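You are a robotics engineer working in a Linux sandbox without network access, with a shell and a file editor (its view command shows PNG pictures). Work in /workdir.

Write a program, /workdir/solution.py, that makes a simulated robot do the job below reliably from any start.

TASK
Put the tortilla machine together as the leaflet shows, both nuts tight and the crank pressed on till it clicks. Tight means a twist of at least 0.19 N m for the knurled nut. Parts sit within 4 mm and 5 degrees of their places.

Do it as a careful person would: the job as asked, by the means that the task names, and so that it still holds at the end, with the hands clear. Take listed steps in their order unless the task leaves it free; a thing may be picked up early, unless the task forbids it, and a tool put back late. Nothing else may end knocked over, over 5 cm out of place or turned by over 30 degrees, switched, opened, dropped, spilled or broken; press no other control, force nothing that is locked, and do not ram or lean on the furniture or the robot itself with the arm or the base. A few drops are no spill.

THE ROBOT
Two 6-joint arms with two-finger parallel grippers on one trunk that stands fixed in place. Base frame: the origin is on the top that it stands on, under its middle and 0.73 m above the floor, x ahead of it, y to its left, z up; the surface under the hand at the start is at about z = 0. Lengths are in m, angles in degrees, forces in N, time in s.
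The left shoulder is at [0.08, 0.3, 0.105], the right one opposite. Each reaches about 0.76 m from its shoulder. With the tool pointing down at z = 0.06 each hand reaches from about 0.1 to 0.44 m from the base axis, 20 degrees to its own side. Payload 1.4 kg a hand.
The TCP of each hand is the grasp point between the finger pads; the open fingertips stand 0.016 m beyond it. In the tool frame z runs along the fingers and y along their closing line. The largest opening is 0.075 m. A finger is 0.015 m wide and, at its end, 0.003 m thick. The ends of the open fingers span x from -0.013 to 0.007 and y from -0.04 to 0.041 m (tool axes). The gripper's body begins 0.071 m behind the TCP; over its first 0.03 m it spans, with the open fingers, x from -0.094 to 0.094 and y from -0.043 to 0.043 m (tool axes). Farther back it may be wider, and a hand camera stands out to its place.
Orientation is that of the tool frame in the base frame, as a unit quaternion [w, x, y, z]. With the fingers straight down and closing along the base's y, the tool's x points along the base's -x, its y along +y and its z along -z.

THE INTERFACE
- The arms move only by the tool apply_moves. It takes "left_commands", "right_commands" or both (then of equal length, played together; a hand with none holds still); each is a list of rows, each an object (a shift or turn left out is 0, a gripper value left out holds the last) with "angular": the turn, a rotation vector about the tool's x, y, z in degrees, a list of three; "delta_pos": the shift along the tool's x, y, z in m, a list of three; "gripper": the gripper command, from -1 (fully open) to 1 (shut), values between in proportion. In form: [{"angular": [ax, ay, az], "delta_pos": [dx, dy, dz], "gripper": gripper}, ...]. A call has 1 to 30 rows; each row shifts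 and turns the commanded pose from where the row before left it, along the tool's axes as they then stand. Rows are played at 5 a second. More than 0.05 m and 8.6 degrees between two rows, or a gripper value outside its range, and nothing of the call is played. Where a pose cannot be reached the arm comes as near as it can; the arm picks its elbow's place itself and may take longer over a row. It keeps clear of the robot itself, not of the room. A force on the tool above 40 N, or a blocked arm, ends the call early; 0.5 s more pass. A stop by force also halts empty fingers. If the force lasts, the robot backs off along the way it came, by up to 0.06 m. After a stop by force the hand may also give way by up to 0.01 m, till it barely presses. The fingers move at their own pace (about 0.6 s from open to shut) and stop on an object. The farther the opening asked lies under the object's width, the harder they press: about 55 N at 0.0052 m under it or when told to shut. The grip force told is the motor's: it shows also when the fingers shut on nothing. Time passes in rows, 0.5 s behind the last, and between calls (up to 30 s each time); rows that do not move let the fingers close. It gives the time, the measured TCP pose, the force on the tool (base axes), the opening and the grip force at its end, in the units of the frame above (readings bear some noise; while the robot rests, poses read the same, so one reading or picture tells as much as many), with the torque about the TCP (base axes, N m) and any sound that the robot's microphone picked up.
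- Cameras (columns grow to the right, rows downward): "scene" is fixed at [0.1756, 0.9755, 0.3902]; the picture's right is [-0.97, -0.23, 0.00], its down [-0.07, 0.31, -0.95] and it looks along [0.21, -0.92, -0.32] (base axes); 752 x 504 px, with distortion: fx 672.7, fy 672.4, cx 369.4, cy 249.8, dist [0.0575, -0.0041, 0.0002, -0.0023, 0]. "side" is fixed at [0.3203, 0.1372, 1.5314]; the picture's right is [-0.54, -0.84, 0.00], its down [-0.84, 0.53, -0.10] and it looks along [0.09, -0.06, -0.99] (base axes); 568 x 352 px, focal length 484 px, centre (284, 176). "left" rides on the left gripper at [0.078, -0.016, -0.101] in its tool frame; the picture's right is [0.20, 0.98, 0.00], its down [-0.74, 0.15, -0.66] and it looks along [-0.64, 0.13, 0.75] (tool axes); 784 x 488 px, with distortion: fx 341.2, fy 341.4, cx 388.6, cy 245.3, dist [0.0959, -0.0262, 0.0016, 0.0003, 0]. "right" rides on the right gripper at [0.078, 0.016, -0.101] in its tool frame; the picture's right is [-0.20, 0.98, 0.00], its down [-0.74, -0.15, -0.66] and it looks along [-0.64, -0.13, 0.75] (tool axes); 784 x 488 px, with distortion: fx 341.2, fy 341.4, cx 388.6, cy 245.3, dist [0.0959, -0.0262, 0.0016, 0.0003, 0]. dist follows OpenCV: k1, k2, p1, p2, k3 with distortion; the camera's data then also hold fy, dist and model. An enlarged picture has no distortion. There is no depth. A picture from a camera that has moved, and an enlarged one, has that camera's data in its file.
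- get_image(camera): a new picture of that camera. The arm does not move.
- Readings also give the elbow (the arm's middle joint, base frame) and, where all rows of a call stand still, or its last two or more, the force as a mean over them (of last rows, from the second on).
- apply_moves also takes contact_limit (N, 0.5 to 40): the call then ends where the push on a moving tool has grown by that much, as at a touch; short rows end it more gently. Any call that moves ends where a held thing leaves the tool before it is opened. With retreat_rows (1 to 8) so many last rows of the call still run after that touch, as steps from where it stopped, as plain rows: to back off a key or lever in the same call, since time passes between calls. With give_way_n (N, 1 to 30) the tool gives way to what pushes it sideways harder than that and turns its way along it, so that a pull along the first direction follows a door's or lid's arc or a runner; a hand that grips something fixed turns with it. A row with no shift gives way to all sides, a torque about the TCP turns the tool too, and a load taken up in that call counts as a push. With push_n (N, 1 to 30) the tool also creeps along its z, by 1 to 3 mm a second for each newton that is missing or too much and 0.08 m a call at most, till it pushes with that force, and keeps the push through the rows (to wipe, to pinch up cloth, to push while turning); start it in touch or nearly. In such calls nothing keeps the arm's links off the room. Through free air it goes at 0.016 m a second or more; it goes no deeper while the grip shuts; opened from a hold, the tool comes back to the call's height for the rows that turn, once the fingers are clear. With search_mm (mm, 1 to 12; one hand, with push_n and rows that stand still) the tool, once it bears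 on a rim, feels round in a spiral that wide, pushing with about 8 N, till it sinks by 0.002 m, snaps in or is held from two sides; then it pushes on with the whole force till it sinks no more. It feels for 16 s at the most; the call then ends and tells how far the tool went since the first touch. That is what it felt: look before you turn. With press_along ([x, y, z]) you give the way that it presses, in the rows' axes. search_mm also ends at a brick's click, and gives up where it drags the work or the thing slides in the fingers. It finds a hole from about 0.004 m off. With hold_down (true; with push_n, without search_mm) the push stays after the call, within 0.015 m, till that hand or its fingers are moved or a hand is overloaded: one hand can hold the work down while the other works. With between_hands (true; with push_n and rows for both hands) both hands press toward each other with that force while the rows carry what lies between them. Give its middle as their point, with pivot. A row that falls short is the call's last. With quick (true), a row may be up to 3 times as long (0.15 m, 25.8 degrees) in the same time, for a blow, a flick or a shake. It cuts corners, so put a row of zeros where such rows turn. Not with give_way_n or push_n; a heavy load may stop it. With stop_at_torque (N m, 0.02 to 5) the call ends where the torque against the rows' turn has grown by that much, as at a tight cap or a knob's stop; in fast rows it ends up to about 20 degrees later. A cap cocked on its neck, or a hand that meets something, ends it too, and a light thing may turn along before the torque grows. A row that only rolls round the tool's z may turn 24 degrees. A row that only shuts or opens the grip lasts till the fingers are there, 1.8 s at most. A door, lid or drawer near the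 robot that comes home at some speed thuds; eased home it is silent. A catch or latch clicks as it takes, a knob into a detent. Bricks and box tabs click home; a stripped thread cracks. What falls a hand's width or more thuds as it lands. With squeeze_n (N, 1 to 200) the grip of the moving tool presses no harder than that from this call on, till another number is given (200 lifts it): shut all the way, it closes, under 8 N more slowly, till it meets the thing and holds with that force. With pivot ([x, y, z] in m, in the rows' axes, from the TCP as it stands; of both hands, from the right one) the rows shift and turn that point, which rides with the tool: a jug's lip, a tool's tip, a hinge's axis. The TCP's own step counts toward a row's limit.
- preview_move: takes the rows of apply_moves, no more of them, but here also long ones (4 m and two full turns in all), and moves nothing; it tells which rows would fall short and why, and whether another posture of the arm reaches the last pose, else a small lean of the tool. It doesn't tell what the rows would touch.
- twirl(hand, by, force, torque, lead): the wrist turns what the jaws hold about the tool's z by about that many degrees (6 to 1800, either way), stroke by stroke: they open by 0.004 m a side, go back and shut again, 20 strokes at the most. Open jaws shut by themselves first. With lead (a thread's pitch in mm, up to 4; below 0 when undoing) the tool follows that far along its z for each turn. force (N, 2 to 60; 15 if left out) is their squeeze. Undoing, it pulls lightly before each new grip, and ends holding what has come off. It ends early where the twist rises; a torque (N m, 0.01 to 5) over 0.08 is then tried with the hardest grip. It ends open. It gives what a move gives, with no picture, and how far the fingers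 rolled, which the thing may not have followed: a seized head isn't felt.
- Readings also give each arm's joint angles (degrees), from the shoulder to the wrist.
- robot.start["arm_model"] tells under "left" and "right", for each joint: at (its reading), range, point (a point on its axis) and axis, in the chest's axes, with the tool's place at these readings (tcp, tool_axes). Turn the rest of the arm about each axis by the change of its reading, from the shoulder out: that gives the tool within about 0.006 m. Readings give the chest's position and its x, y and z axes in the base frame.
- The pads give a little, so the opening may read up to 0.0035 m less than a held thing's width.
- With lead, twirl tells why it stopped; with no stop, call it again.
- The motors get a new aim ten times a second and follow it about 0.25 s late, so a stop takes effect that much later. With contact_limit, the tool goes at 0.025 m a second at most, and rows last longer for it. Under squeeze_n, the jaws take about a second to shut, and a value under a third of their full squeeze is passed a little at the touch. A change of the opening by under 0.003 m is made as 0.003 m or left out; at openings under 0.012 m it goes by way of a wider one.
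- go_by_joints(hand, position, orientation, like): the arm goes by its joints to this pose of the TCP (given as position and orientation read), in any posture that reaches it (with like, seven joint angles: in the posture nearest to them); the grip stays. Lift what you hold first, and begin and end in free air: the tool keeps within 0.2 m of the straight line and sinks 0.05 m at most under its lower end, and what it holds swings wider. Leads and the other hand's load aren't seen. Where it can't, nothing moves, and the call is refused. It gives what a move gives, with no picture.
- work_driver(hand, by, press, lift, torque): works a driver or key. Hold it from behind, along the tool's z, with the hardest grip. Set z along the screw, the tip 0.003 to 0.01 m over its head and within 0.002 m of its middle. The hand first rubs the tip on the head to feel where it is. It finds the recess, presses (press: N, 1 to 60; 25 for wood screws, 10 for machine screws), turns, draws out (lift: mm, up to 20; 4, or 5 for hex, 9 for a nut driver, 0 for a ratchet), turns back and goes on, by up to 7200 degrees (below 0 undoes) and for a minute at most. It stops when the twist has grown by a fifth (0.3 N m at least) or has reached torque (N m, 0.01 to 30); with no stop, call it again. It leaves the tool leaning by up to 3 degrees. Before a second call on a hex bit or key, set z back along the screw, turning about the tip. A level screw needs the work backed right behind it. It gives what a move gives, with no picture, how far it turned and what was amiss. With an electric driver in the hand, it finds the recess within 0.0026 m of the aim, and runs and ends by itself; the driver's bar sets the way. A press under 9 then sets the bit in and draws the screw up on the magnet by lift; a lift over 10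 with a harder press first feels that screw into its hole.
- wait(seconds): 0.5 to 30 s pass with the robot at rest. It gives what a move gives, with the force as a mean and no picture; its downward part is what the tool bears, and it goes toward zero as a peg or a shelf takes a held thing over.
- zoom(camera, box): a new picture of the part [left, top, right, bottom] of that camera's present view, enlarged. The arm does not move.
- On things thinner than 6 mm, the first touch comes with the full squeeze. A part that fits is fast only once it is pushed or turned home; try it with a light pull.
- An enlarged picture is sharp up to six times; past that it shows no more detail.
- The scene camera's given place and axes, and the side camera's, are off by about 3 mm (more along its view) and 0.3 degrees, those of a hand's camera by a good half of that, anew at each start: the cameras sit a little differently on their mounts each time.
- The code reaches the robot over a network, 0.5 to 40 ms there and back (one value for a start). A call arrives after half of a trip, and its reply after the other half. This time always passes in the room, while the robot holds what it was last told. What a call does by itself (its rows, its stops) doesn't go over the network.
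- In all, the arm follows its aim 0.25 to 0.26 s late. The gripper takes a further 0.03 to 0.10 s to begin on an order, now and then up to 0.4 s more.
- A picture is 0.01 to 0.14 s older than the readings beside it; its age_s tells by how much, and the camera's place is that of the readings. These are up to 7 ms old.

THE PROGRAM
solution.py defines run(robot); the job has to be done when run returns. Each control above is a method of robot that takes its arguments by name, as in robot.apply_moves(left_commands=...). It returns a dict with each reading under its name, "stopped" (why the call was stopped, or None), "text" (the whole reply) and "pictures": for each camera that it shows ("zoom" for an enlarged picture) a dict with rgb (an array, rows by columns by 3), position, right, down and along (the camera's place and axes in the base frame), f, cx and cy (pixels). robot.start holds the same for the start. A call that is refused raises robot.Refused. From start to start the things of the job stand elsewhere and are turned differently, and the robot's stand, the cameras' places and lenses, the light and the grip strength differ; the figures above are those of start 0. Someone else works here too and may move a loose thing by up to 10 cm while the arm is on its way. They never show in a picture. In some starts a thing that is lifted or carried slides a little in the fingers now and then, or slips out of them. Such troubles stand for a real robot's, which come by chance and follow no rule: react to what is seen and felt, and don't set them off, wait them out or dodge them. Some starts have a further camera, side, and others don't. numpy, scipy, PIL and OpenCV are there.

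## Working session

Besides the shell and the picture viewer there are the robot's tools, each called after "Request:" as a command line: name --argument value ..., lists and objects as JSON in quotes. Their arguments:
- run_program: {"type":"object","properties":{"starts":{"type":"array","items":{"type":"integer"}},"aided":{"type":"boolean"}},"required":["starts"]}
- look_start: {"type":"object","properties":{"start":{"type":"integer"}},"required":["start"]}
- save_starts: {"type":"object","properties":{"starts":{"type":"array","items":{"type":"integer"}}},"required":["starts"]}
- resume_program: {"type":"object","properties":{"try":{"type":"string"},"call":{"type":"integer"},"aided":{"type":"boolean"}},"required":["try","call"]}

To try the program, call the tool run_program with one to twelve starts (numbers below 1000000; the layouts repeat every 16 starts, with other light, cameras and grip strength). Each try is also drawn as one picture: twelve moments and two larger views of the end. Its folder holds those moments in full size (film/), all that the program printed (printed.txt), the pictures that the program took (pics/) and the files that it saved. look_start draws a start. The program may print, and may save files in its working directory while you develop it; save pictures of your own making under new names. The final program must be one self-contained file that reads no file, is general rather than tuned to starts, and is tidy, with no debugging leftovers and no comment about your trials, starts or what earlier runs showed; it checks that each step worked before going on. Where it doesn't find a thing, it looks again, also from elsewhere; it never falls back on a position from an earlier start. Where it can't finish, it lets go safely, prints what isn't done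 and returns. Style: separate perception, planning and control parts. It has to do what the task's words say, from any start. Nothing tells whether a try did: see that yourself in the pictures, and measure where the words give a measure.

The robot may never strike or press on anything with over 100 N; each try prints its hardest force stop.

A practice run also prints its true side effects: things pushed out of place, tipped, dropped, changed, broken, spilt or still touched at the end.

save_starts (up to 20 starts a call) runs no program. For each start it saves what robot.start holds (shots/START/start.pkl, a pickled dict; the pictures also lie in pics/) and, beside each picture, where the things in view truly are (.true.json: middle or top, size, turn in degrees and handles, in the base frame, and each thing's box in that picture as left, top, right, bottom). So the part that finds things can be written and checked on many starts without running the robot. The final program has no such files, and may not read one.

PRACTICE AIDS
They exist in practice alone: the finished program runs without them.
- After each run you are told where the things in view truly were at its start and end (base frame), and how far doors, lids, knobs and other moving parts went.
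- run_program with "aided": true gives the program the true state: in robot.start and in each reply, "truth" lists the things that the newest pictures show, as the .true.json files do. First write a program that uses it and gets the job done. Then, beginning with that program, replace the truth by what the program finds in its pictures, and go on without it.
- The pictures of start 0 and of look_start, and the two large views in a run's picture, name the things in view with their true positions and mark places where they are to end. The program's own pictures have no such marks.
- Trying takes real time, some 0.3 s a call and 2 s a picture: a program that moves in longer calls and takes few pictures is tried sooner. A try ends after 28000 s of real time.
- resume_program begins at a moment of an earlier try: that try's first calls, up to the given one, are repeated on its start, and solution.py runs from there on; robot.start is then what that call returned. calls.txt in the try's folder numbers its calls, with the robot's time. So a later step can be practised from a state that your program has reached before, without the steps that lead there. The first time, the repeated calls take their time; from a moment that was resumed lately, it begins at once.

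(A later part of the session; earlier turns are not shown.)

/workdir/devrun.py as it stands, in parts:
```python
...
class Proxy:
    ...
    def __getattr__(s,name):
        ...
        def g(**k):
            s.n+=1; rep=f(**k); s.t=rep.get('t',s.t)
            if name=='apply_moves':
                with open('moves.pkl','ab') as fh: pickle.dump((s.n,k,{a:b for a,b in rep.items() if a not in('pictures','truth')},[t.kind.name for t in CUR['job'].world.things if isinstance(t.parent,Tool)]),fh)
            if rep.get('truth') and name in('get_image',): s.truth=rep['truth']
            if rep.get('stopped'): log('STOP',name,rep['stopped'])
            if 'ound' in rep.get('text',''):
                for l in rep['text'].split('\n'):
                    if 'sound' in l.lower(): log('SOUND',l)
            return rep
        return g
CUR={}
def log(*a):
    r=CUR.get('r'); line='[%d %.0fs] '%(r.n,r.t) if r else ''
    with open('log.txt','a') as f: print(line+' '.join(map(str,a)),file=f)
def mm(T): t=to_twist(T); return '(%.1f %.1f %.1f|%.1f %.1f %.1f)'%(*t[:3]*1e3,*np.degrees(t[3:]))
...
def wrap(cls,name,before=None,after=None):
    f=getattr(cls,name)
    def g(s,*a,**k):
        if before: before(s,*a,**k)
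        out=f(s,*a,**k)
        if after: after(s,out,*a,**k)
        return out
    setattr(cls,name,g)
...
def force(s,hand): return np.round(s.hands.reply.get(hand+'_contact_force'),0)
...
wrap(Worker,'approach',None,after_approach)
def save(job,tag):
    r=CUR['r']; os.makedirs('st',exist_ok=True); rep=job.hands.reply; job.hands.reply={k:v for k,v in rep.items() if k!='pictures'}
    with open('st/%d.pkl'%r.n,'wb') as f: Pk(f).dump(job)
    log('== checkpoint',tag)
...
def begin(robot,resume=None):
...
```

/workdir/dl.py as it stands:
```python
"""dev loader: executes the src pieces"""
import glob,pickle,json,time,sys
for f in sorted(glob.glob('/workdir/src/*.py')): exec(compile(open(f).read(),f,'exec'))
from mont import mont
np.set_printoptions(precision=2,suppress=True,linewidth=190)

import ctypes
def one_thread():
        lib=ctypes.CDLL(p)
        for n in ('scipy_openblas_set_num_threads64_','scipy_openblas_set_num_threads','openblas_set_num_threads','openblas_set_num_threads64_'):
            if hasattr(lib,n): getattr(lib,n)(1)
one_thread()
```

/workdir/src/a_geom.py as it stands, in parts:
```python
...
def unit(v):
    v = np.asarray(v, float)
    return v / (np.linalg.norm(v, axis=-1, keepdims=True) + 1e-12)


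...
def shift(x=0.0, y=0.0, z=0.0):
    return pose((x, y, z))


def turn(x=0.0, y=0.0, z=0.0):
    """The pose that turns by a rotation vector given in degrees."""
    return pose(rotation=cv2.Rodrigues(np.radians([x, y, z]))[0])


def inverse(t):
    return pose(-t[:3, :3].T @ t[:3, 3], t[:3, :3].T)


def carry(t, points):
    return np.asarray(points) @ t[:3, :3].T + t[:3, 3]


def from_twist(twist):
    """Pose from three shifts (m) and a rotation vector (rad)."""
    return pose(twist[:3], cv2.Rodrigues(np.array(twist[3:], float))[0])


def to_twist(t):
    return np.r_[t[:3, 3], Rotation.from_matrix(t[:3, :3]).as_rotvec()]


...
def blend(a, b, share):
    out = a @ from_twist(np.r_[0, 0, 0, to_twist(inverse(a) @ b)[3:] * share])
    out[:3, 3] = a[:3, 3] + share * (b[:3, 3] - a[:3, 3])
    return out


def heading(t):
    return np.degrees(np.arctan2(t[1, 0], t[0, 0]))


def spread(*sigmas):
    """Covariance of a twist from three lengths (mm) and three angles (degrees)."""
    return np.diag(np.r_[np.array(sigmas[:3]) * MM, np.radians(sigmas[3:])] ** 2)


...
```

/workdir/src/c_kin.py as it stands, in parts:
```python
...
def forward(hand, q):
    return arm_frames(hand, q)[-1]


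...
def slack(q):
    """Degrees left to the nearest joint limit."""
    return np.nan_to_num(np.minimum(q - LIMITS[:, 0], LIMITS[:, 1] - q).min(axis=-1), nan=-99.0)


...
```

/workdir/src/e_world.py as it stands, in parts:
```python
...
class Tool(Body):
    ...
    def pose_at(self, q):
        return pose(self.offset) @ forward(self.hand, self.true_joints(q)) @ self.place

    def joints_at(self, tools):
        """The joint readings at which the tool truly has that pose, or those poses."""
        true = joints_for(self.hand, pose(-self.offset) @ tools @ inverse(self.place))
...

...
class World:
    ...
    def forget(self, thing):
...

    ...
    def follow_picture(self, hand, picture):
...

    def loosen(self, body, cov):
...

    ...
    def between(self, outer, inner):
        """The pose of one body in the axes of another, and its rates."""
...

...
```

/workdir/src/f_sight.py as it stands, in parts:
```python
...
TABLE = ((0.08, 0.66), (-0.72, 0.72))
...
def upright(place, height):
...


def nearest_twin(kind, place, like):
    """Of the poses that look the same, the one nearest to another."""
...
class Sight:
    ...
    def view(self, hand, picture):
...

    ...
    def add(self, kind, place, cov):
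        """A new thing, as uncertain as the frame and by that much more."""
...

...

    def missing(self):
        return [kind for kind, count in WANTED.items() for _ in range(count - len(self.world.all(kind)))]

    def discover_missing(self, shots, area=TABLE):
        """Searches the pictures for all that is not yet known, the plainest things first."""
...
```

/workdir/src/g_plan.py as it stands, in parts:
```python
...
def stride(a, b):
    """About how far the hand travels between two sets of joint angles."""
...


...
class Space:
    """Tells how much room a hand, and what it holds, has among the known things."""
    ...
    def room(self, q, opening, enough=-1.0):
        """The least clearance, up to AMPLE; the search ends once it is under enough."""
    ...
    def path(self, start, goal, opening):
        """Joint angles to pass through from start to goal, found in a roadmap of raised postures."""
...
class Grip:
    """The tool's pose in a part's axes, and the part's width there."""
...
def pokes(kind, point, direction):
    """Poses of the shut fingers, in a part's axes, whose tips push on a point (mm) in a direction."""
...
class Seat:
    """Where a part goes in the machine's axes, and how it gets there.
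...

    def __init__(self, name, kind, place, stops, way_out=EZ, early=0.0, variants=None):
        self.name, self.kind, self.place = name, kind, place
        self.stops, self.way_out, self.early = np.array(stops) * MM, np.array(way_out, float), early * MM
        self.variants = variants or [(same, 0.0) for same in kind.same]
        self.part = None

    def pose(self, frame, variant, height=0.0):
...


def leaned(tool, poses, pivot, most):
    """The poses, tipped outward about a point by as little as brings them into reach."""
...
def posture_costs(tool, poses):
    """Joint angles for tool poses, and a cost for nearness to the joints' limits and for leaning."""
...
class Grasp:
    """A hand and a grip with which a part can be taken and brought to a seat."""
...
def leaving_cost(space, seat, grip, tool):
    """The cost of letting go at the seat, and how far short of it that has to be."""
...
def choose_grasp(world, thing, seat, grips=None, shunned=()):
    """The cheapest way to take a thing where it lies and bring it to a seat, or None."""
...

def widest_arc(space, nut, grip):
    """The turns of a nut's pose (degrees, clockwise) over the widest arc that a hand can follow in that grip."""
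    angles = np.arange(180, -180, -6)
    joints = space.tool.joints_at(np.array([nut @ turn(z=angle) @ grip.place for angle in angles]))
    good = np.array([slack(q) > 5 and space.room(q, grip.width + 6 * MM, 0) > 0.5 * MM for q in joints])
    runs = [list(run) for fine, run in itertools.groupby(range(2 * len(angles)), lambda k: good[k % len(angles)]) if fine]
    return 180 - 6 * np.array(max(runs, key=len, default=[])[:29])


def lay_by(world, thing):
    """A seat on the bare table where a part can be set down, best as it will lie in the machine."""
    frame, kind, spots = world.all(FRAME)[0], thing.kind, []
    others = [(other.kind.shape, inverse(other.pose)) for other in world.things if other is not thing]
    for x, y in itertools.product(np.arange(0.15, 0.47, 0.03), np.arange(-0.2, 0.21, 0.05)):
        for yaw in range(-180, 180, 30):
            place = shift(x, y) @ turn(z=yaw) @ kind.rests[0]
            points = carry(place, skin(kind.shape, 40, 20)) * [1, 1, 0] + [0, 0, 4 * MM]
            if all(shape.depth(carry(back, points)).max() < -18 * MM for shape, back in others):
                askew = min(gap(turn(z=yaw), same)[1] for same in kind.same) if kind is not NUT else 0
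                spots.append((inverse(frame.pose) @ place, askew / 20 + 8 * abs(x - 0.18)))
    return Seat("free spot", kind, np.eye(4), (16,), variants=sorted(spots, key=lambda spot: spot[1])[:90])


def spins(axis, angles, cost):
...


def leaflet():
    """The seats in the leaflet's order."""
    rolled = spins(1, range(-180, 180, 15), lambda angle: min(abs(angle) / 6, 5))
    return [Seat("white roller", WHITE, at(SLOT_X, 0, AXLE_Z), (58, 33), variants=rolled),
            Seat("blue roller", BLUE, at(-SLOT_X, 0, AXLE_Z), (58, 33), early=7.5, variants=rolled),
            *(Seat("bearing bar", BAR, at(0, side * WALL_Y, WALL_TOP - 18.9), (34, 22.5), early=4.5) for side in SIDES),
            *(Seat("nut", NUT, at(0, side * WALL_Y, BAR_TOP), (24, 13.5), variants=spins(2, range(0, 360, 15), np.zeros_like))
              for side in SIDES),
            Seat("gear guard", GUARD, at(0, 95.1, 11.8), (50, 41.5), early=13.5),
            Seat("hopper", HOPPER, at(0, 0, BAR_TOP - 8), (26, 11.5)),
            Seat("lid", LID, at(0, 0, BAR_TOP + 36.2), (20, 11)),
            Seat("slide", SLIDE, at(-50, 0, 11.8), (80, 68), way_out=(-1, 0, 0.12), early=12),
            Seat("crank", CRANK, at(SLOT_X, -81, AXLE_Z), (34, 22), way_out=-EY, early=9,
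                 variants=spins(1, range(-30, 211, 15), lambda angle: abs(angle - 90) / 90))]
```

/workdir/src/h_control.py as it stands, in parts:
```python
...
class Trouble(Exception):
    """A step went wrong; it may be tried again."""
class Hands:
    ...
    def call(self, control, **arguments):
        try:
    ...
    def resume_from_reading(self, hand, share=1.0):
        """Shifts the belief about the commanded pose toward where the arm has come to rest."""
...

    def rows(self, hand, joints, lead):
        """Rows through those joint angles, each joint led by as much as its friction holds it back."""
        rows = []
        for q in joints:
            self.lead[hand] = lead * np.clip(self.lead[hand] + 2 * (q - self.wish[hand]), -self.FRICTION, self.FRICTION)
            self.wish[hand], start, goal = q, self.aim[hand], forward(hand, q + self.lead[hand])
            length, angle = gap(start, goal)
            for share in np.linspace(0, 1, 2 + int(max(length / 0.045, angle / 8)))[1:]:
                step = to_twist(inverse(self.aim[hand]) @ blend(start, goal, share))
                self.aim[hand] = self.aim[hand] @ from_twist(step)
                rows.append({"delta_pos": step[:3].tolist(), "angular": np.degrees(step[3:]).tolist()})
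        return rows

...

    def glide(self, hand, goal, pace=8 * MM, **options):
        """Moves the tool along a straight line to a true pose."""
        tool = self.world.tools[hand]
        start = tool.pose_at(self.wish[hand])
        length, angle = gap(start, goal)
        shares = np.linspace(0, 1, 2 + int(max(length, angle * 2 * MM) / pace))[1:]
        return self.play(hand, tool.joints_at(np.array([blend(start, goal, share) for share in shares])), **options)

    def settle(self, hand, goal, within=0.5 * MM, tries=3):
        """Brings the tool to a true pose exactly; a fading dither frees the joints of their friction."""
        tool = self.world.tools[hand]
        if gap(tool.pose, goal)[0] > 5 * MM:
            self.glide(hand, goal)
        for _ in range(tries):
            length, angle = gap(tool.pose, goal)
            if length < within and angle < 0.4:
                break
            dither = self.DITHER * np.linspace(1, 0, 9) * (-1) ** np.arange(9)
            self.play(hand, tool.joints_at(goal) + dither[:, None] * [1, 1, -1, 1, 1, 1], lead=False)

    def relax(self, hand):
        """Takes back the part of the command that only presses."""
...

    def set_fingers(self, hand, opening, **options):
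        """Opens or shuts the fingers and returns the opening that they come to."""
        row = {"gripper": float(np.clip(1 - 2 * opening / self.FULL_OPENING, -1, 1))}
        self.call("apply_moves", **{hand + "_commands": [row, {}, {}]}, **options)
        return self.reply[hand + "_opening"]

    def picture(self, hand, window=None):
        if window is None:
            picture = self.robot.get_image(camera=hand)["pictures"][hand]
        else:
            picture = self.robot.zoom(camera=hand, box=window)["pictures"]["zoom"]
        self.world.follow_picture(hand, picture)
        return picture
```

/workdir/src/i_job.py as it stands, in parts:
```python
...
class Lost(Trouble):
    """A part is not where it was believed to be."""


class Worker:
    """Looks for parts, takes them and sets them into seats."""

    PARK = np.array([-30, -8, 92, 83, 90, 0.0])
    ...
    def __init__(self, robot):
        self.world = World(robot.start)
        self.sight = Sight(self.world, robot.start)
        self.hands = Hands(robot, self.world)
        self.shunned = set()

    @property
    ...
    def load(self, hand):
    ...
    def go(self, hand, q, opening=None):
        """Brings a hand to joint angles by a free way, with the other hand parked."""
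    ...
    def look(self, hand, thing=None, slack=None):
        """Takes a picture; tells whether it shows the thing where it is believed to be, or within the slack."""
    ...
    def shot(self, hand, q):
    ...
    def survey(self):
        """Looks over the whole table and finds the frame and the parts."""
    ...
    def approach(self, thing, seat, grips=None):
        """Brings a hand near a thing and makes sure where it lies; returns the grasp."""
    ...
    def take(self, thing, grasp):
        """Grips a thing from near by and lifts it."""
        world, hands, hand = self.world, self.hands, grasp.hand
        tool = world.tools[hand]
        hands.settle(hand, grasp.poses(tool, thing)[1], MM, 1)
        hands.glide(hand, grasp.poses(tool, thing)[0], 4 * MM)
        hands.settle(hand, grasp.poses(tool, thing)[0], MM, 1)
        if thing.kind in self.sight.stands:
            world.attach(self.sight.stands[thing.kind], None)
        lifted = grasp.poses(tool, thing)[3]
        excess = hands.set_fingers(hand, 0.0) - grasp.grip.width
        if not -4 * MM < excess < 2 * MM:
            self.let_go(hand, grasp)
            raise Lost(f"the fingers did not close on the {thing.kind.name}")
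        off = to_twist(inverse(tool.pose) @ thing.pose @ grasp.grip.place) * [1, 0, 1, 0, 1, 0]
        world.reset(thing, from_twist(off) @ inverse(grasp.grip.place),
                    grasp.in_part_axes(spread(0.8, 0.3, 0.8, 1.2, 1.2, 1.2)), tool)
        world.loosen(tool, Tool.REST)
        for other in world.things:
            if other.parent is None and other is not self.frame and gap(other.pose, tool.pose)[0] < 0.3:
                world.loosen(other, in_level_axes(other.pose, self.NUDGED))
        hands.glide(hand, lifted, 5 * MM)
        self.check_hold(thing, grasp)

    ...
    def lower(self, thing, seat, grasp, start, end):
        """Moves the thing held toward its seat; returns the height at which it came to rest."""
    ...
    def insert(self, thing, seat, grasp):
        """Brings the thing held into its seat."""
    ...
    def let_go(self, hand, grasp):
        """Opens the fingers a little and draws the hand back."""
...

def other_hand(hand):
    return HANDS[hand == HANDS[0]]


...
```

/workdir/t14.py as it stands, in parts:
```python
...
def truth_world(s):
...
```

```bash
cd /workdir
python - <<'EOF'
s=open('src/h_control.py').read()
a=s.index('    def rows(self'); b=s.index('    def glide(self')
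s=s[:a]+'''    def rows(self, hand, joints, lead=True, quick=False):
        """Rows through those joint angles, each joint led by as much as its friction holds it back."""
        if slack(np.array(joints)).min() < -2:
            raise Trouble("a pose is out of reach")
        rows = []
        for q in joints:
            self.lead[hand] = lead * np.clip(self.lead[hand] + 2 * (q - self.wish[hand]), -self.FRICTION, self.FRICTION)
            self.wish[hand], start, goal = q, self.aim[hand], forward(hand, q + self.lead[hand])
            length, angle = gap(start, goal)
            for share in np.linspace(0, 1, 2 + int(max(length / 0.045, angle / (24 if quick else 8))))[1:]:
                step = to_twist(inverse(self.aim[hand]) @ blend(start, goal, share))
                self.aim[hand] = self.aim[hand] @ from_twist(step)
                rows.append({"delta_pos": step[:3].tolist(), "angular": np.degrees(step[3:]).tolist()})
        return rows

    def finger_row(self, opening):
        return {"gripper": float(np.clip(1 - 2 * opening / self.FULL_OPENING, -1, 1))}

    def send(self, hand, rows, **options):
        for first in range(0, len(rows), 30):
            stopped = self.call("apply_moves", **{hand + "_commands": rows[first:first + 30]}, **options)["stopped"]
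            if stopped:
                self.lead[hand] = np.zeros(6)
                self.resume_from_reading(hand)
                raise Trouble(f"the {hand} hand was stopped ({stopped})")

    def play(self, hand, joints, opening=None, pressing=False, lead=True):
        """Moves through joint angles; unless it presses on something, an error that is left is made up for later."""
        rows = self.rows(hand, joints, lead)
        if opening is not None:
            rows[0].update(self.finger_row(opening))
        self.send(hand, rows)
        if not pressing:
            astray = gap(forward(hand, self.wish[hand]), forward(hand, self.world.tools[hand].q))[0]
            self.resume_from_reading(hand, 0.4 if astray < 2 * MM else 0.9)

    def travel(self, hand, path, opening=None, pace=34 * MM):
        """Follows a path of joint angles, starting and ending gently."""
        joints = []
        for a, b in zip([self.wish[hand], *path], path):
            count = int(stride(a, b) / pace) + 3
            shares = np.cumsum(np.minimum(np.minimum(np.arange(count) + 1, count - np.arange(count)), 3))
            joints += [a + share / shares[-1] * (b - a) for share in shares]
        self.play(hand, joints, opening)

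'''+s[b:]
s=s.replace("        return self.play(hand, tool.joints_at(np.array([blend","        self.play(hand, tool.joints_at(np.array([blend")
a=s.index('    def set_fingers'); b=s.index('    def picture')
s=s[:a]+'''    def set_fingers(self, hand, opening):
        """Opens or shuts the fingers and returns the opening that they come to."""
        self.send(hand, [self.finger_row(opening), {}])
        return self.reply[hand + "_opening"]

'''+s[b:]
a=s.index('    def picture')
s=s[:a]+'''    def picture(self, hand):
        picture = self.robot.get_image(camera=hand)["pictures"][hand]
        self.world.follow_picture(hand, picture)
        return picture
'''
s=s.replace("np.linspace(1, 0, 9) * (-1) ** np.arange(9)","np.linspace(1, 0, 7) * (-1) ** np.arange(7)")
open('src/h_control.py','w').write(s)

s=open('src/g_plan.py').read()
a=s.index('def leaflet')
s=s[:a]+'''def leaflet():
    """The seats in the leaflet's order; nuts, slide and crank are first set down short of their homes."""
    rolled = spins(1, range(-180, 180, 15), lambda angle: min(abs(angle) / 6, 5))
    turned_nut = spins(2, range(0, 360, 15), lambda angle: 0.0)
    swung = spins(1, range(-30, 211, 15), lambda angle: abs(angle - 90) / 90)
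    return [Seat("white roller", WHITE, at(SLOT_X, 0, AXLE_Z), (58, 31), variants=rolled),
            Seat("blue roller", BLUE, at(-SLOT_X, 0, AXLE_Z), (58, 31), early=7.5, variants=rolled),
            *(Seat("bearing bar", BAR, at(0, side * WALL_Y, WALL_TOP - 18.9), (34, 22.5), early=4.5) for side in SIDES),
            *(Seat("nut", NUT, at(0, side * WALL_Y, BAR_TOP + 6.4), (17, 7), variants=turned_nut, home=-6.4 * EZ)
              for side in SIDES),
            Seat("gear guard", GUARD, at(0, 95.1, 11.8), (52, 41.5), early=13.5),
            Seat("hopper", HOPPER, at(0, 0, BAR_TOP - 8), (26, 11.5)),
            Seat("lid", LID, at(0, 0, BAR_TOP + 36.2), (22, 11)),
            Seat("slide", SLIDE, at(-50, 0, 11.8), (80, 68), way_out=(-1, 0, 0.12), early=12, home=46.7 * EX),
            Seat("crank", CRANK, at(SLOT_X, -81, AXLE_Z), (34, 24), way_out=-EY, early=9, variants=swung, home=0 * EY)]
'''
s=s.replace("early=0.0, variants=None):","early=0.0, variants=None, home=(0, 0, 0)):").replace("        self.part = None\n","        self.home, self.part = at(*home) @ place, None\n")
s=s.replace('''def lay_by(world''','''def choose_stroke(world, nut):
    """The hand, the grip and the arc for turning a nut that stands on its stud."""
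    options = []
    for hand, lean in itertools.product(HANDS, (14, 22, 30)):
        grip = Grip(at(z=10) @ turn(y=180 - lean) @ at(2, 0, -10.5), 24.8 * MM, lean / 3)
        arc = widest_arc(Space(world, hand, without=[nut], alone=True), upright(nut.pose, nut.pose[2, 3]), grip)
        options.append((grip.cost - 6 * len(arc), hand, grip, arc))
    return min(options, key=first)[1:]


def lay_by(world''')
open('src/g_plan.py','w').write(s)

s=open('src/i_job.py').read()
a=s.index('def other_hand')
s=s[:a].rstrip()+'''

    def bring(self, thing, seat):
        """Takes a thing and leaves it in a seat; tells whether there was a way to do so."""
        grasp = self.approach(thing, seat)
        if grasp is not None:
            self.grasp = grasp
            self.take(thing, grasp)
            self.leave(thing, seat, grasp)
        return grasp is not None

    def leave(self, thing, seat, grasp):
        self.insert(thing, seat, grasp)
        self.let_go(grasp.hand, grasp)
        thing.place = shift(z=-grasp.release * seat.way_out[2]) @ thing.place
        if not self.look(grasp.hand, thing, spread(2, 2, 3, 3, 3, 3)):
            raise Lost(thing)

    def search(self, near):
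        """Looks for what is missing, first from where a point is seen best, then from everywhere."""
        shots, views = [], sorted(((hand, q) for hand in HANDS for q in self.OUTLOOKS),
                                  key=lambda view: self.sight.blindness(*view, near))
        for group, reach in ((views[:3], 0.16), (views[3:7], 0.3), (views[7:], 1.0)):
            for hand, q in sorted(group, key=lambda view: (view[0], view[1][0])):
                if Space(self.world, hand, alone=True).room(q, 0.0) > 10 * MM:
                    shots.append(self.shot(hand, q))
            self.sight.discover_missing(shots, [np.clip([c - reach, c + reach], *ends) for c, ends in zip(near, TABLE)])
            if not self.sight.missing():
                return


def other_hand(hand):
    return HANDS[hand == HANDS[0]]


def mismatch(kind, place, wanted):
    """How far the farthest corner of a part is from where it is wanted."""
    corners = kind.shape.corners
    return np.linalg.norm(carry(nearest_twin(kind, place, wanted), corners) - carry(wanted, corners), axis=1).max()


# =============================================================================
# Control: the leaflet's steps
# =============================================================================

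class Job(Worker):
    """Puts the machine together step by step, and tries a step again when it goes wrong."""

    PITCH, TIGHT = 1.0 * MM, 0.38

    def __init__(self, robot):
        super().__init__(robot)
        self.seats = leaflet()

    def spare_part(self, seat):
        """The part, not yet built in, that is easiest to bring to a seat."""
        used = [other.part for other in self.seats]
        if all(thing in used for thing in self.world.all(seat.kind)):
            self.search(self.last_seen)
        things = [thing for thing in self.world.all(seat.kind) if thing not in used]
        if not things:
            raise Trouble(f"no {seat.name} is to be seen")
        grasps = [choose_grasp(self.world, thing, seat) for thing in things]
        return min(((np.inf if grasp is None else grasp.cost, thing) for grasp, thing in zip(grasps, things)), key=first)

    def sits(self, thing, seat):
        """Whether a part has got into its seat, or on from there toward its home."""
        place = self.world.between(self.frame, thing)[0]
        if thing.kind is CRANK:
            place = seat.place @ inverse(nearest_twin(WHITE, place, seat.place)) @ place @ inverse(place) @ seat.place
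        way = np.linspace(0, 1, 30)
        start = pose(seat.way_out * seat.early * (seat.way_out[2] < 1)) @ seat.place
        return min(mismatch(thing.kind, place, blend(start, seat.home, share)) for share in way) < 3.8 * MM

    def fit(self, seat):
        cost, thing = self.spare_part(seat)
        if not self.sits(thing, seat):
            if cost > 9 and seat.kind is not GUARD:
                self.bring(thing, lay_by(self.world, thing))
            if not self.bring(thing, seat):
                raise Trouble(f"the {seat.name} cannot be gripped where it lies")
        if not self.sits(thing, seat):
            raise Trouble(f"the {seat.name} does not sit right")
        seat.part = thing

    def screw_down(self, seat):
        """Runs a nut down its stud in strokes, and tightens it in short ones until the twist is enough."""
        nut, hands = seat.part, self.hands
        hand, grip, arc = choose_stroke(self.world, nut)
        tool, opening = self.world.tools[hand], grip.width + 7 * MM
        if len(arc) < 6:
            raise Trouble("there is no room to turn the nut")

        def joints(angles, sink=0.0):
            base = shift(*nut.pose[:3, 3]) @ turn(z=heading(nut.pose))
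            return tool.joints_at(np.array([shift(z=-sink) @ base @ turn(z=angle) @ grip.place for angle in angles]))

        start = upright(nut.pose, nut.pose[2, 3]) @ turn(z=arc[0]) @ grip.place
        self.go(hand, tool.joints_at(leaned(tool, start[None] @ shift(z=-22 * MM), start[:3, 3], 12)[0]), opening)
        if not self.look(hand, nut, spread(1, 1, 2, 2, 2, 0.1)):
            raise Lost(nut)
        hands.glide(hand, tool.pose_at(joints(arc[:1])[0]), 5 * MM)
        for stroke in range(40):
            height = (self.world.between(self.frame, nut)[0] - seat.home)[2, 3]
            for part in [arc[::2]] if height > 1.4 * MM else np.array_split(arc, len(arc) // 6):
                rows = [hands.finger_row(0.0)] * int(part[0] == arc[0]) + hands.rows(hand, joints(part, 0.8 * MM), quick=True)
                hands.send(hand, rows + [{}], quick=True)
                if hands.reply[hand + "_wrist_torque"][2] > self.TIGHT and height < 2.5 * MM:
                    hands.relax(hand)
                    self.let_go(hand, Grasp(hand, grip, None, 0.0, 0.0))
                    return
            nut.place = shift(z=-min(self.PITCH * np.ptp(arc) / 360, max(height, 0))) @ nut.place
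            hands.send(hand, [hands.finger_row(opening)] + hands.rows(hand, joints(np.r_[arc[::-3], arc[0]]), quick=True) + [{}],
                       quick=True)
            hands.resume_from_reading(hand, 0.4)
            self.world.loosen(nut, spread(0.05, 0.05, 0.4, 0.1, 0.1, 0.01))
            if stroke % 3 == 2 and not self.look(hand, nut, spread(1, 1, 2, 2, 2, 0.1)):
                raise Lost(nut)
        raise Trouble("the nut does not get tight")

    def push(self, thing, seat, point, direction, force):
        """Pushes a part toward its home with the shut fingers, until it resists with that force."""
        variant = inverse(seat.home) @ pose(seat.home[:3, 3], self.world.between(self.frame, thing)[0][:3, :3])
        home = Seat(seat.name, seat.kind, seat.home, (10,), way_out=-direction, variants=[(variant, 0.0)])
        grasp = self.approach(thing, home, pokes(thing.kind, point, direction))
        if grasp is None:
            raise Trouble(f"there is no room to push the {seat.name}")
        tool, way = self.world.tools[grasp.hand], self.frame.pose[:3, :3] @ direction
        start, end = thing.pose @ grasp.grip.place, home.pose(self.frame, variant) @ grasp.grip.place
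        self.hands.settle(grasp.hand, pose(-4 * MM * way) @ start, MM, 1)
        self.hands.glide(grasp.hand, pose(-2 * MM * way) @ end, 4 * MM, pressing=True)
        for depth in np.arange(2, 30, 2) * MM:
            self.hands.glide(grasp.hand, pose(depth * way) @ end, 2 * MM, pressing=True)
            self.felt(grasp.hand, depth, (tool.pose[:3, 3] - end[:3, 3]) @ way)
            if -way @ self.hands.reply[grasp.hand + "_contact_force"] > force:
                break
        reached = (tool.pose[:3, 3] - end[:3, 3]) @ way
        thing.place = pose(direction * min(reached, 0)) @ seat.home @ variant
        self.world.loosen(thing, spread(2, 2, 1, 1, 1, 1))
        self.hands.glide(grasp.hand, pose(-5 * MM * way) @ tool.pose, 4 * MM)
        self.hands.glide(grasp.hand, leaned(tool, tool.pose[None] @ shift(z=-25 * MM), tool.pose[:3, 3], 12)[0])
        if not self.look(grasp.hand, thing, spread(5, 5, 2, 3, 3, 3)):
            raise Lost(thing)

    def felt(self, *a):
        pass

    def step(self, seat):
        if seat.part is None:
            self.fit(seat)
        if seat.kind is NUT:
            self.screw_down(seat)
        elif seat.kind is SLIDE:
            self.push(seat.part, seat, (-61.8, 0, 17), EX, 7)

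    def recover(self, trouble):
        """Gets the hands free after something went wrong."""
        for hand, tool in self.world.tools.items():
            thing = self.load(hand)
            if thing is None:
                continue
            if self.hands.set_fingers(hand, 0.0) < self.grasp.grip.width - 4 * MM or self.grasp.grip.width < 5 * MM and isinstance(trouble, Lost):
                self.last_seen = thing.pose[:3, 3]
                self.world.forget(thing)
            else:
                self.shunned.add((hand, self.grasp.grip))
                spot = lay_by(self.world, thing)
                grasp = choose_put(self.world, thing, spot, self.grasp)
                self.leave(thing, spot, grasp)
        if isinstance(trouble, Lost) and trouble.thing in self.world.things:
            self.last_seen = trouble.thing.pose[:3, 3]
            self.world.forget(trouble.thing)
            for seat in self.seats:
                seat.part = None if seat.part is trouble.thing else seat.part

    def complete(self, seat):
        """Carries out one step; tells whether it got done."""
        trouble = None
        for _ in range(8):
            try:
                if trouble is not None:
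                    self.recover(trouble)
                self.step(seat)
                return True
            except Trouble as new_trouble:
                trouble = new_trouble
                print(f"{seat.name}: {trouble}")
        return False
'''
s=s.replace('''    """A part is not where it was believed to be."""
''','''    """A part is not where it was believed to be."""

    def __init__(self, thing):
        super().__init__(f"the {thing.kind.name} is not where it was")
        self.thing = thing
''')
import re
s=re.sub(r'raise Lost\(f"[^\n]*"\)','raise Lost(thing)',s)
s=s.replace("        self.shunned = set()\n","        self.shunned, self.grasp, self.last_seen = set(), None, np.array([0.3, 0.0, 0.0])\n")
s=s.replace('''        if thing.kind is CRANK:
            place = seat.place @ inverse(nearest_twin(WHITE, place, seat.place)) @ place @ inverse(place) @ seat.place
''','''        if thing.kind is CRANK:
            place = nearest_twin(WHITE, place, seat.place)
''')
s=s.replace("        if not -4 * MM < excess < 2 * MM:\n            self.let_go(hand, grasp)","        if not -4 * MM < excess < 2 * MM:\n            self.let_go(hand, grasp)")
open('src/i_job.py','w').write(s)

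s=open('src/f_sight.py').read()
s=s.replace('''    def missing(self):''','''    def blindness(self, hand, q, point):
        """How poorly a point on the table is seen from those joint angles."""
        camera = self.world.tools[hand].pose_at(q) @ self.world.cameras[hand].place
        ray = carry(inverse(camera), np.r_[point[:2], 0.02])
        return np.linalg.norm(ray) + 0.4 * np.linalg.norm(unit(ray) - unit([0, -0.3, 1]))

    def missing(self):''')
open('src/f_sight.py','w').write(s)

s=open('src/g_plan.py').read()
s=s.replace('''def widest_arc(''','''def choose_put(world, thing, seat, grasp):
    """The cheapest way to leave a thing that is already held at a seat, or None."""
    frame, tool, hold = world.all(FRAME)[0], world.tools[grasp.hand], inverse(thing.place)
    space, options = Space(world, grasp.hand, without=[thing], alone=True), []
    for variant, extra in seat.variants:
        goals = np.array([seat.pose(frame, variant, height) for height in (0, seat.stops[0])]) @ hold
        cost = extra + posture_costs(tool, goals)[1].max()
        if np.isfinite(cost):
            extra, release = leaving_cost(space, seat, grasp.grip, goals[0])
            options.append(Grasp(grasp.hand, grasp.grip, variant, release, cost + extra))
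    return min((option for option in options if np.isfinite(option.cost)), key=lambda option: option.cost, default=None)


def widest_arc(''')
open('src/g_plan.py','w').write(s)

s=open('devrun.py').read()
s=s.replace("def save(job,tag):","""Job.felt=lambda s,hand,d,got:log(' push %.1f got %.1f'%(d*1e3,got*1e3),force(s,hand))
def after_send(s,out,hand,rows,**k):
    if k.get('quick'): log(' stroke',len(rows),s.reply[hand+'_contact_force'],s.reply[hand+'_wrist_torque'],'%.1f'%(s.reply[hand+'_opening']*1e3),'lag',mm(inverse(forward(hand,s.wish[hand]))@forward(hand,s.world.tools[hand].q)))
wrap(Hands,'send',None,after_send)
import builtins
dl.print=lambda *a:(log('PRINT',*a),builtins.print(*a))
def save(job,tag):""")
s=s.replace("""            if 'ound' in rep.get('text',''):
                for l in rep['text'].split('\\n'):
                    if 'sound' in l.lower(): log('SOUND',l)
""","""            for key in rep:
                if key not in SEEN and not key.startswith(('left_','right_','left j','right j')): log('KEY',key,rep[key])
""").replace("CUR={}","CUR={}; SEEN={'t','pictures','text','stopped','truth','chest position','chest axes'}")
open('devrun.py','w').write(s)
EOF
cat > solution.py <<'EOF'
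import sys; sys.path.insert(0,'/workdir')
from devrun import *
@guarded
def run(robot):
    job=begin(robot); survey(job)
    for seat in job.seats:
        ok=job.complete(seat); save(job,seat.name+(' done' if ok else ' FAILED'))
        if not ok: break
EOF
python -c "
from t14 import *
import devrun
w=truth_world(6); fr=w.all(FRAME)[0]; S=leaflet()
for k in (4,5):
    n=w.all(NUT)[k-4]; n.place=S[k].pose(fr,np.eye(4)); t0=time.time(); h,g,a=choose_stroke(w,n); print(h,g.cost*3,a[0],a[-1],g.place[:3,2],g.place[:3,0],time.time()-t0)
"; sed -n '/def take/,/def check_hold/p' src/i_job.py
```

```text
right 14.0 126 -42 [ 0.24  0.   -0.97] [-0.97  0.   -0.24] 0.06490278244018555
left 30.0 30 -126 [ 0.5   0.   -0.87] [-0.87  0.   -0.5 ] 0.09587502479553223
    def take(self, thing, grasp):
        """Grips a thing from near by and lifts it."""
        world, hands, hand = self.world, self.hands, grasp.hand
        tool = world.tools[hand]
        hands.settle(hand, grasp.poses(tool, thing)[1], MM, 1)
        hands.glide(hand, grasp.poses(tool, thing)[0], 4 * MM)
        hands.settle(hand, grasp.poses(tool, thing)[0], MM, 1)
        if thing.kind in self.sight.stands:
            world.attach(self.sight.stands[thing.kind], None)
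        lifted = grasp.poses(tool, thing)[3]
        excess = hands.set_fingers(hand, 0.0) - grasp.grip.width
        if not -4 * MM < excess < 2 * MM:
            self.let_go(hand, grasp)
            raise Lost(thing)
        off = to_twist(inverse(tool.pose) @ thing.pose @ grasp.grip.place) * [1, 0, 1, 0, 1, 0]
        world.reset(thing, from_twist(off) @ inverse(grasp.grip.place),
                    grasp.in_part_axes(spread(0.8, 0.3, 0.8, 1.2, 1.2, 1.2)), tool)
        world.loosen(tool, Tool.REST)
        for other in world.things:
            if other.parent is None and other is not self.frame and gap(other.pose, tool.pose)[0] < 0.3:
                world.loosen(other, in_level_axes(other.pose, self.NUDGED))
        hands.glide(hand, lifted, 5 * MM)
        self.check_hold(thing, grasp)

    def check_hold(self, thing, grasp):
```

```bash
cd /workdir && ls && wc -l src/*.py && cat solution.py && cat devrun.py
```

```text
__pycache__
devrun.py
devtools.py
dl.py
dv.py
kin0.py
lib0.py
m_frame.py
m_grip.py
m_p1.py
m_p2.py
m_p3.py
m_roll.py
meas.py
mont.py
ovs.py
pics
runs
sheet.py
shots
solution.py
src
start0
t1.py
t10.py
t11.py
t12.py
t13.py
t14.py
t15.py
t16.py
t2.py
t3.py
t4.py
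t5.py
t6.py
t7.py
t8.py
t9.py
tab.py
truth.py
v
   222 src/a_geom.py
   155 src/b_models.py
    85 src/c_kin.py
   291 src/d_vision.py
   170 src/e_world.py
   256 src/f_sight.py
   375 src/g_plan.py
   113 src/h_control.py
   372 src/i_job.py
  2039 total
import sys; sys.path.insert(0,'/workdir')
from devrun import *
@guarded
def run(robot):
    job=begin(robot); survey(job)
    for seat in job.seats:
        ok=job.complete(seat); save(job,seat.name+(' done' if ok else ' FAILED'))
        if not ok: break
"""dev harness: logging, overlays, checkpoints"""
import os,io,traceback
from devtools import *
import dl
KINDS={('K',n):k for n,k in vars(dl).items() if isinstance(k,Kind)}
class Pk(pickle.Pickler):
    def persistent_id(s,o):
        if isinstance(o,Kind): return [n for n,k in KINDS.items() if k is o][0] if o in KINDS.values() else ('S',o.name)
        if isinstance(o,Proxy): return ('R','')
class Un(pickle.Unpickler):
    def persistent_load(s,p):
        p=tuple(p)
        return s.robot if p[0]=='R' else KINDS[p] if p[0]=='K' else [k for k in STORED.values() if k.name==p[1]][0]
class Proxy:
    def __init__(s,r): s.r=r; s.n=0; s.start=r.start; s.Refused=r.Refused; s.t=0; s.truth=None
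    def __getattr__(s,name):
        f=getattr(s.r,name)
        def g(**k):
            s.n+=1; rep=f(**k); s.t=rep.get('t',s.t)
            if name=='apply_moves':
                with open('moves.pkl','ab') as fh: pickle.dump((s.n,k,{a:b for a,b in rep.items() if a not in('pictures','truth')},[t.kind.name for t in CUR['job'].world.things if isinstance(t.parent,Tool)]),fh)
            if rep.get('truth') and name in('get_image',): s.truth=rep['truth']
            if rep.get('stopped'): log('STOP',name,rep['stopped'])
            for key in rep:
                if key not in SEEN and not key.startswith(('left_','right_','left j','right j')): log('KEY',key,rep[key])
            return rep
        return g
CUR={}; SEEN={'t','pictures','text','stopped','truth','chest position','chest axes'}
def log(*a):
    r=CUR.get('r'); line='[%d %.0fs] '%(r.n,r.t) if r else ''
    with open('log.txt','a') as f: print(line+' '.join(map(str,a)),file=f)
def mm(T): t=to_twist(T); return '(%.1f %.1f %.1f|%.1f %.1f %.1f)'%(*t[:3]*1e3,*np.degrees(t[3:]))
def sig(C): d=np.sqrt(np.diag(C)); return 's(%.1f %.1f %.1f|%.1f %.1f %.1f)'%(*d[:3]*1e3,*np.degrees(d[3:]))
def wrap(cls,name,before=None,after=None):
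    f=getattr(cls,name)
    def g(s,*a,**k):
        if before: before(s,*a,**k)
        out=f(s,*a,**k)
        if after: after(s,out,*a,**k)
        return out
    setattr(cls,name,g)
def after_track_all(s,out,hand,view,sought=None,slack=None):
    r=CUR['r']
    if r.n!=CUR.get('lastpic'):
        CUR['lastpic']=r.n; os.makedirs('ov',exist_ok=True); cv2.imwrite('ov/%04d.jpg'%r.n,world_overlay(s.world,hand,view),[1,88])
    if sought is not None:
        w=s.world; fr=w.all(FRAME)[0]
        log(' look',hand[0],sought.kind.name,'merit %.2f'%out.merit,'' if out.taken else 'NOT TAKEN','moved',mm(inverse(CUR['before'])@w.between(fr,sought)[0]),'at',mm(w.between(fr,sought)[0]),sig(w.doubt(fr,sought)),'frame %.2f'%CUR.get('fm',-1))
def before_track_all(s,hand,view,sought=None,slack=None):
    CUR['fm']=-1
    if sought is not None: CUR['before']=s.world.between(s.world.all(FRAME)[0],sought)[0]
def after_track(s,out,hand,view,thing,slack=None,loose=None):
    if thing.kind is FRAME: CUR['fm']=out.merit*(1 if out.taken else -1)
wrap(Sight,'track_all',before_track_all,after_track_all); wrap(Sight,'track',None,after_track)
wrap(Hands,'set_fingers',None,lambda s,out,hand,o,**k:log(' fingers',hand[0],'%.1f -> %.1f'%(o*1e3,out*1e3),'F',s.reply[hand+'_gripper_force']))
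def force(s,hand): return np.round(s.hands.reply.get(hand+'_contact_force'),0)
wrap(Worker,'lower',None,lambda s,out,thing,seat,grasp,a,b:log(' lower %.1f->%.1f: %.1f'%(a*1e3,b*1e3,out*1e3),force(s,grasp.hand)))
wrap(Worker,'wiggle',None,lambda s,out,thing,seat,grasp,h:log(' wiggle',out))
def after_approach(s,g,thing,seat,grips=None):
    if g is None: log('approach: no grasp'); return
    log('approach',seat.name,g.hand,'c%.1f rel%.1f w%.1f'%(g.cost,g.release*1e3,g.grip.width*1e3),mm(g.grip.place))
wrap(Worker,'approach',None,after_approach)
Job.felt=lambda s,hand,d,got:log(' push %.1f got %.1f'%(d*1e3,got*1e3),force(s,hand))
def after_send(s,out,hand,rows,**k):
    if k.get('quick'): log(' stroke',len(rows),s.reply[hand+'_contact_force'],s.reply[hand+'_wrist_torque'],'%.1f'%(s.reply[hand+'_opening']*1e3),'lag',mm(inverse(forward(hand,s.wish[hand]))@forward(hand,s.world.tools[hand].q)))
wrap(Hands,'send',None,after_send)
import builtins
dl.print=lambda *a:(log('PRINT',*a),builtins.print(*a))
def save(job,tag):
    r=CUR['r']; os.makedirs('st',exist_ok=True); rep=job.hands.reply; job.hands.reply={k:v for k,v in rep.items() if k!='pictures'}
    with open('st/%d.pkl'%r.n,'wb') as f: Pk(f).dump(job)
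    log('== checkpoint',tag)
def load(path,robot):
    with open(path,'rb') as f: u=Un(f); u.robot=robot; return u.load()
def begin(robot,resume=None):
    r=Proxy(robot); CUR['r']=r
    if resume:
        job=load('/workdir/runs/%s/st/%d.pkl'%resume,r); r.n=resume[1]
        fresh=leaflet()
        for a,b in zip(fresh,job.seats): a.part=b.part
        job.seats=fresh
    else: job=Job(r)
    CUR['job']=job; return job
def survey(job):
    t0=time.time(); job.survey(); s=int(os.getcwd().split('start')[-1].split('_')[0])
    log('survey %.0fs'%(time.time()-t0),compare(job.world,truth_list(s))); save(job,'survey')
def guarded(f):
    def run(robot):
        try: f(robot)
        except Exception: log(traceback.format_exc())
    return run
```

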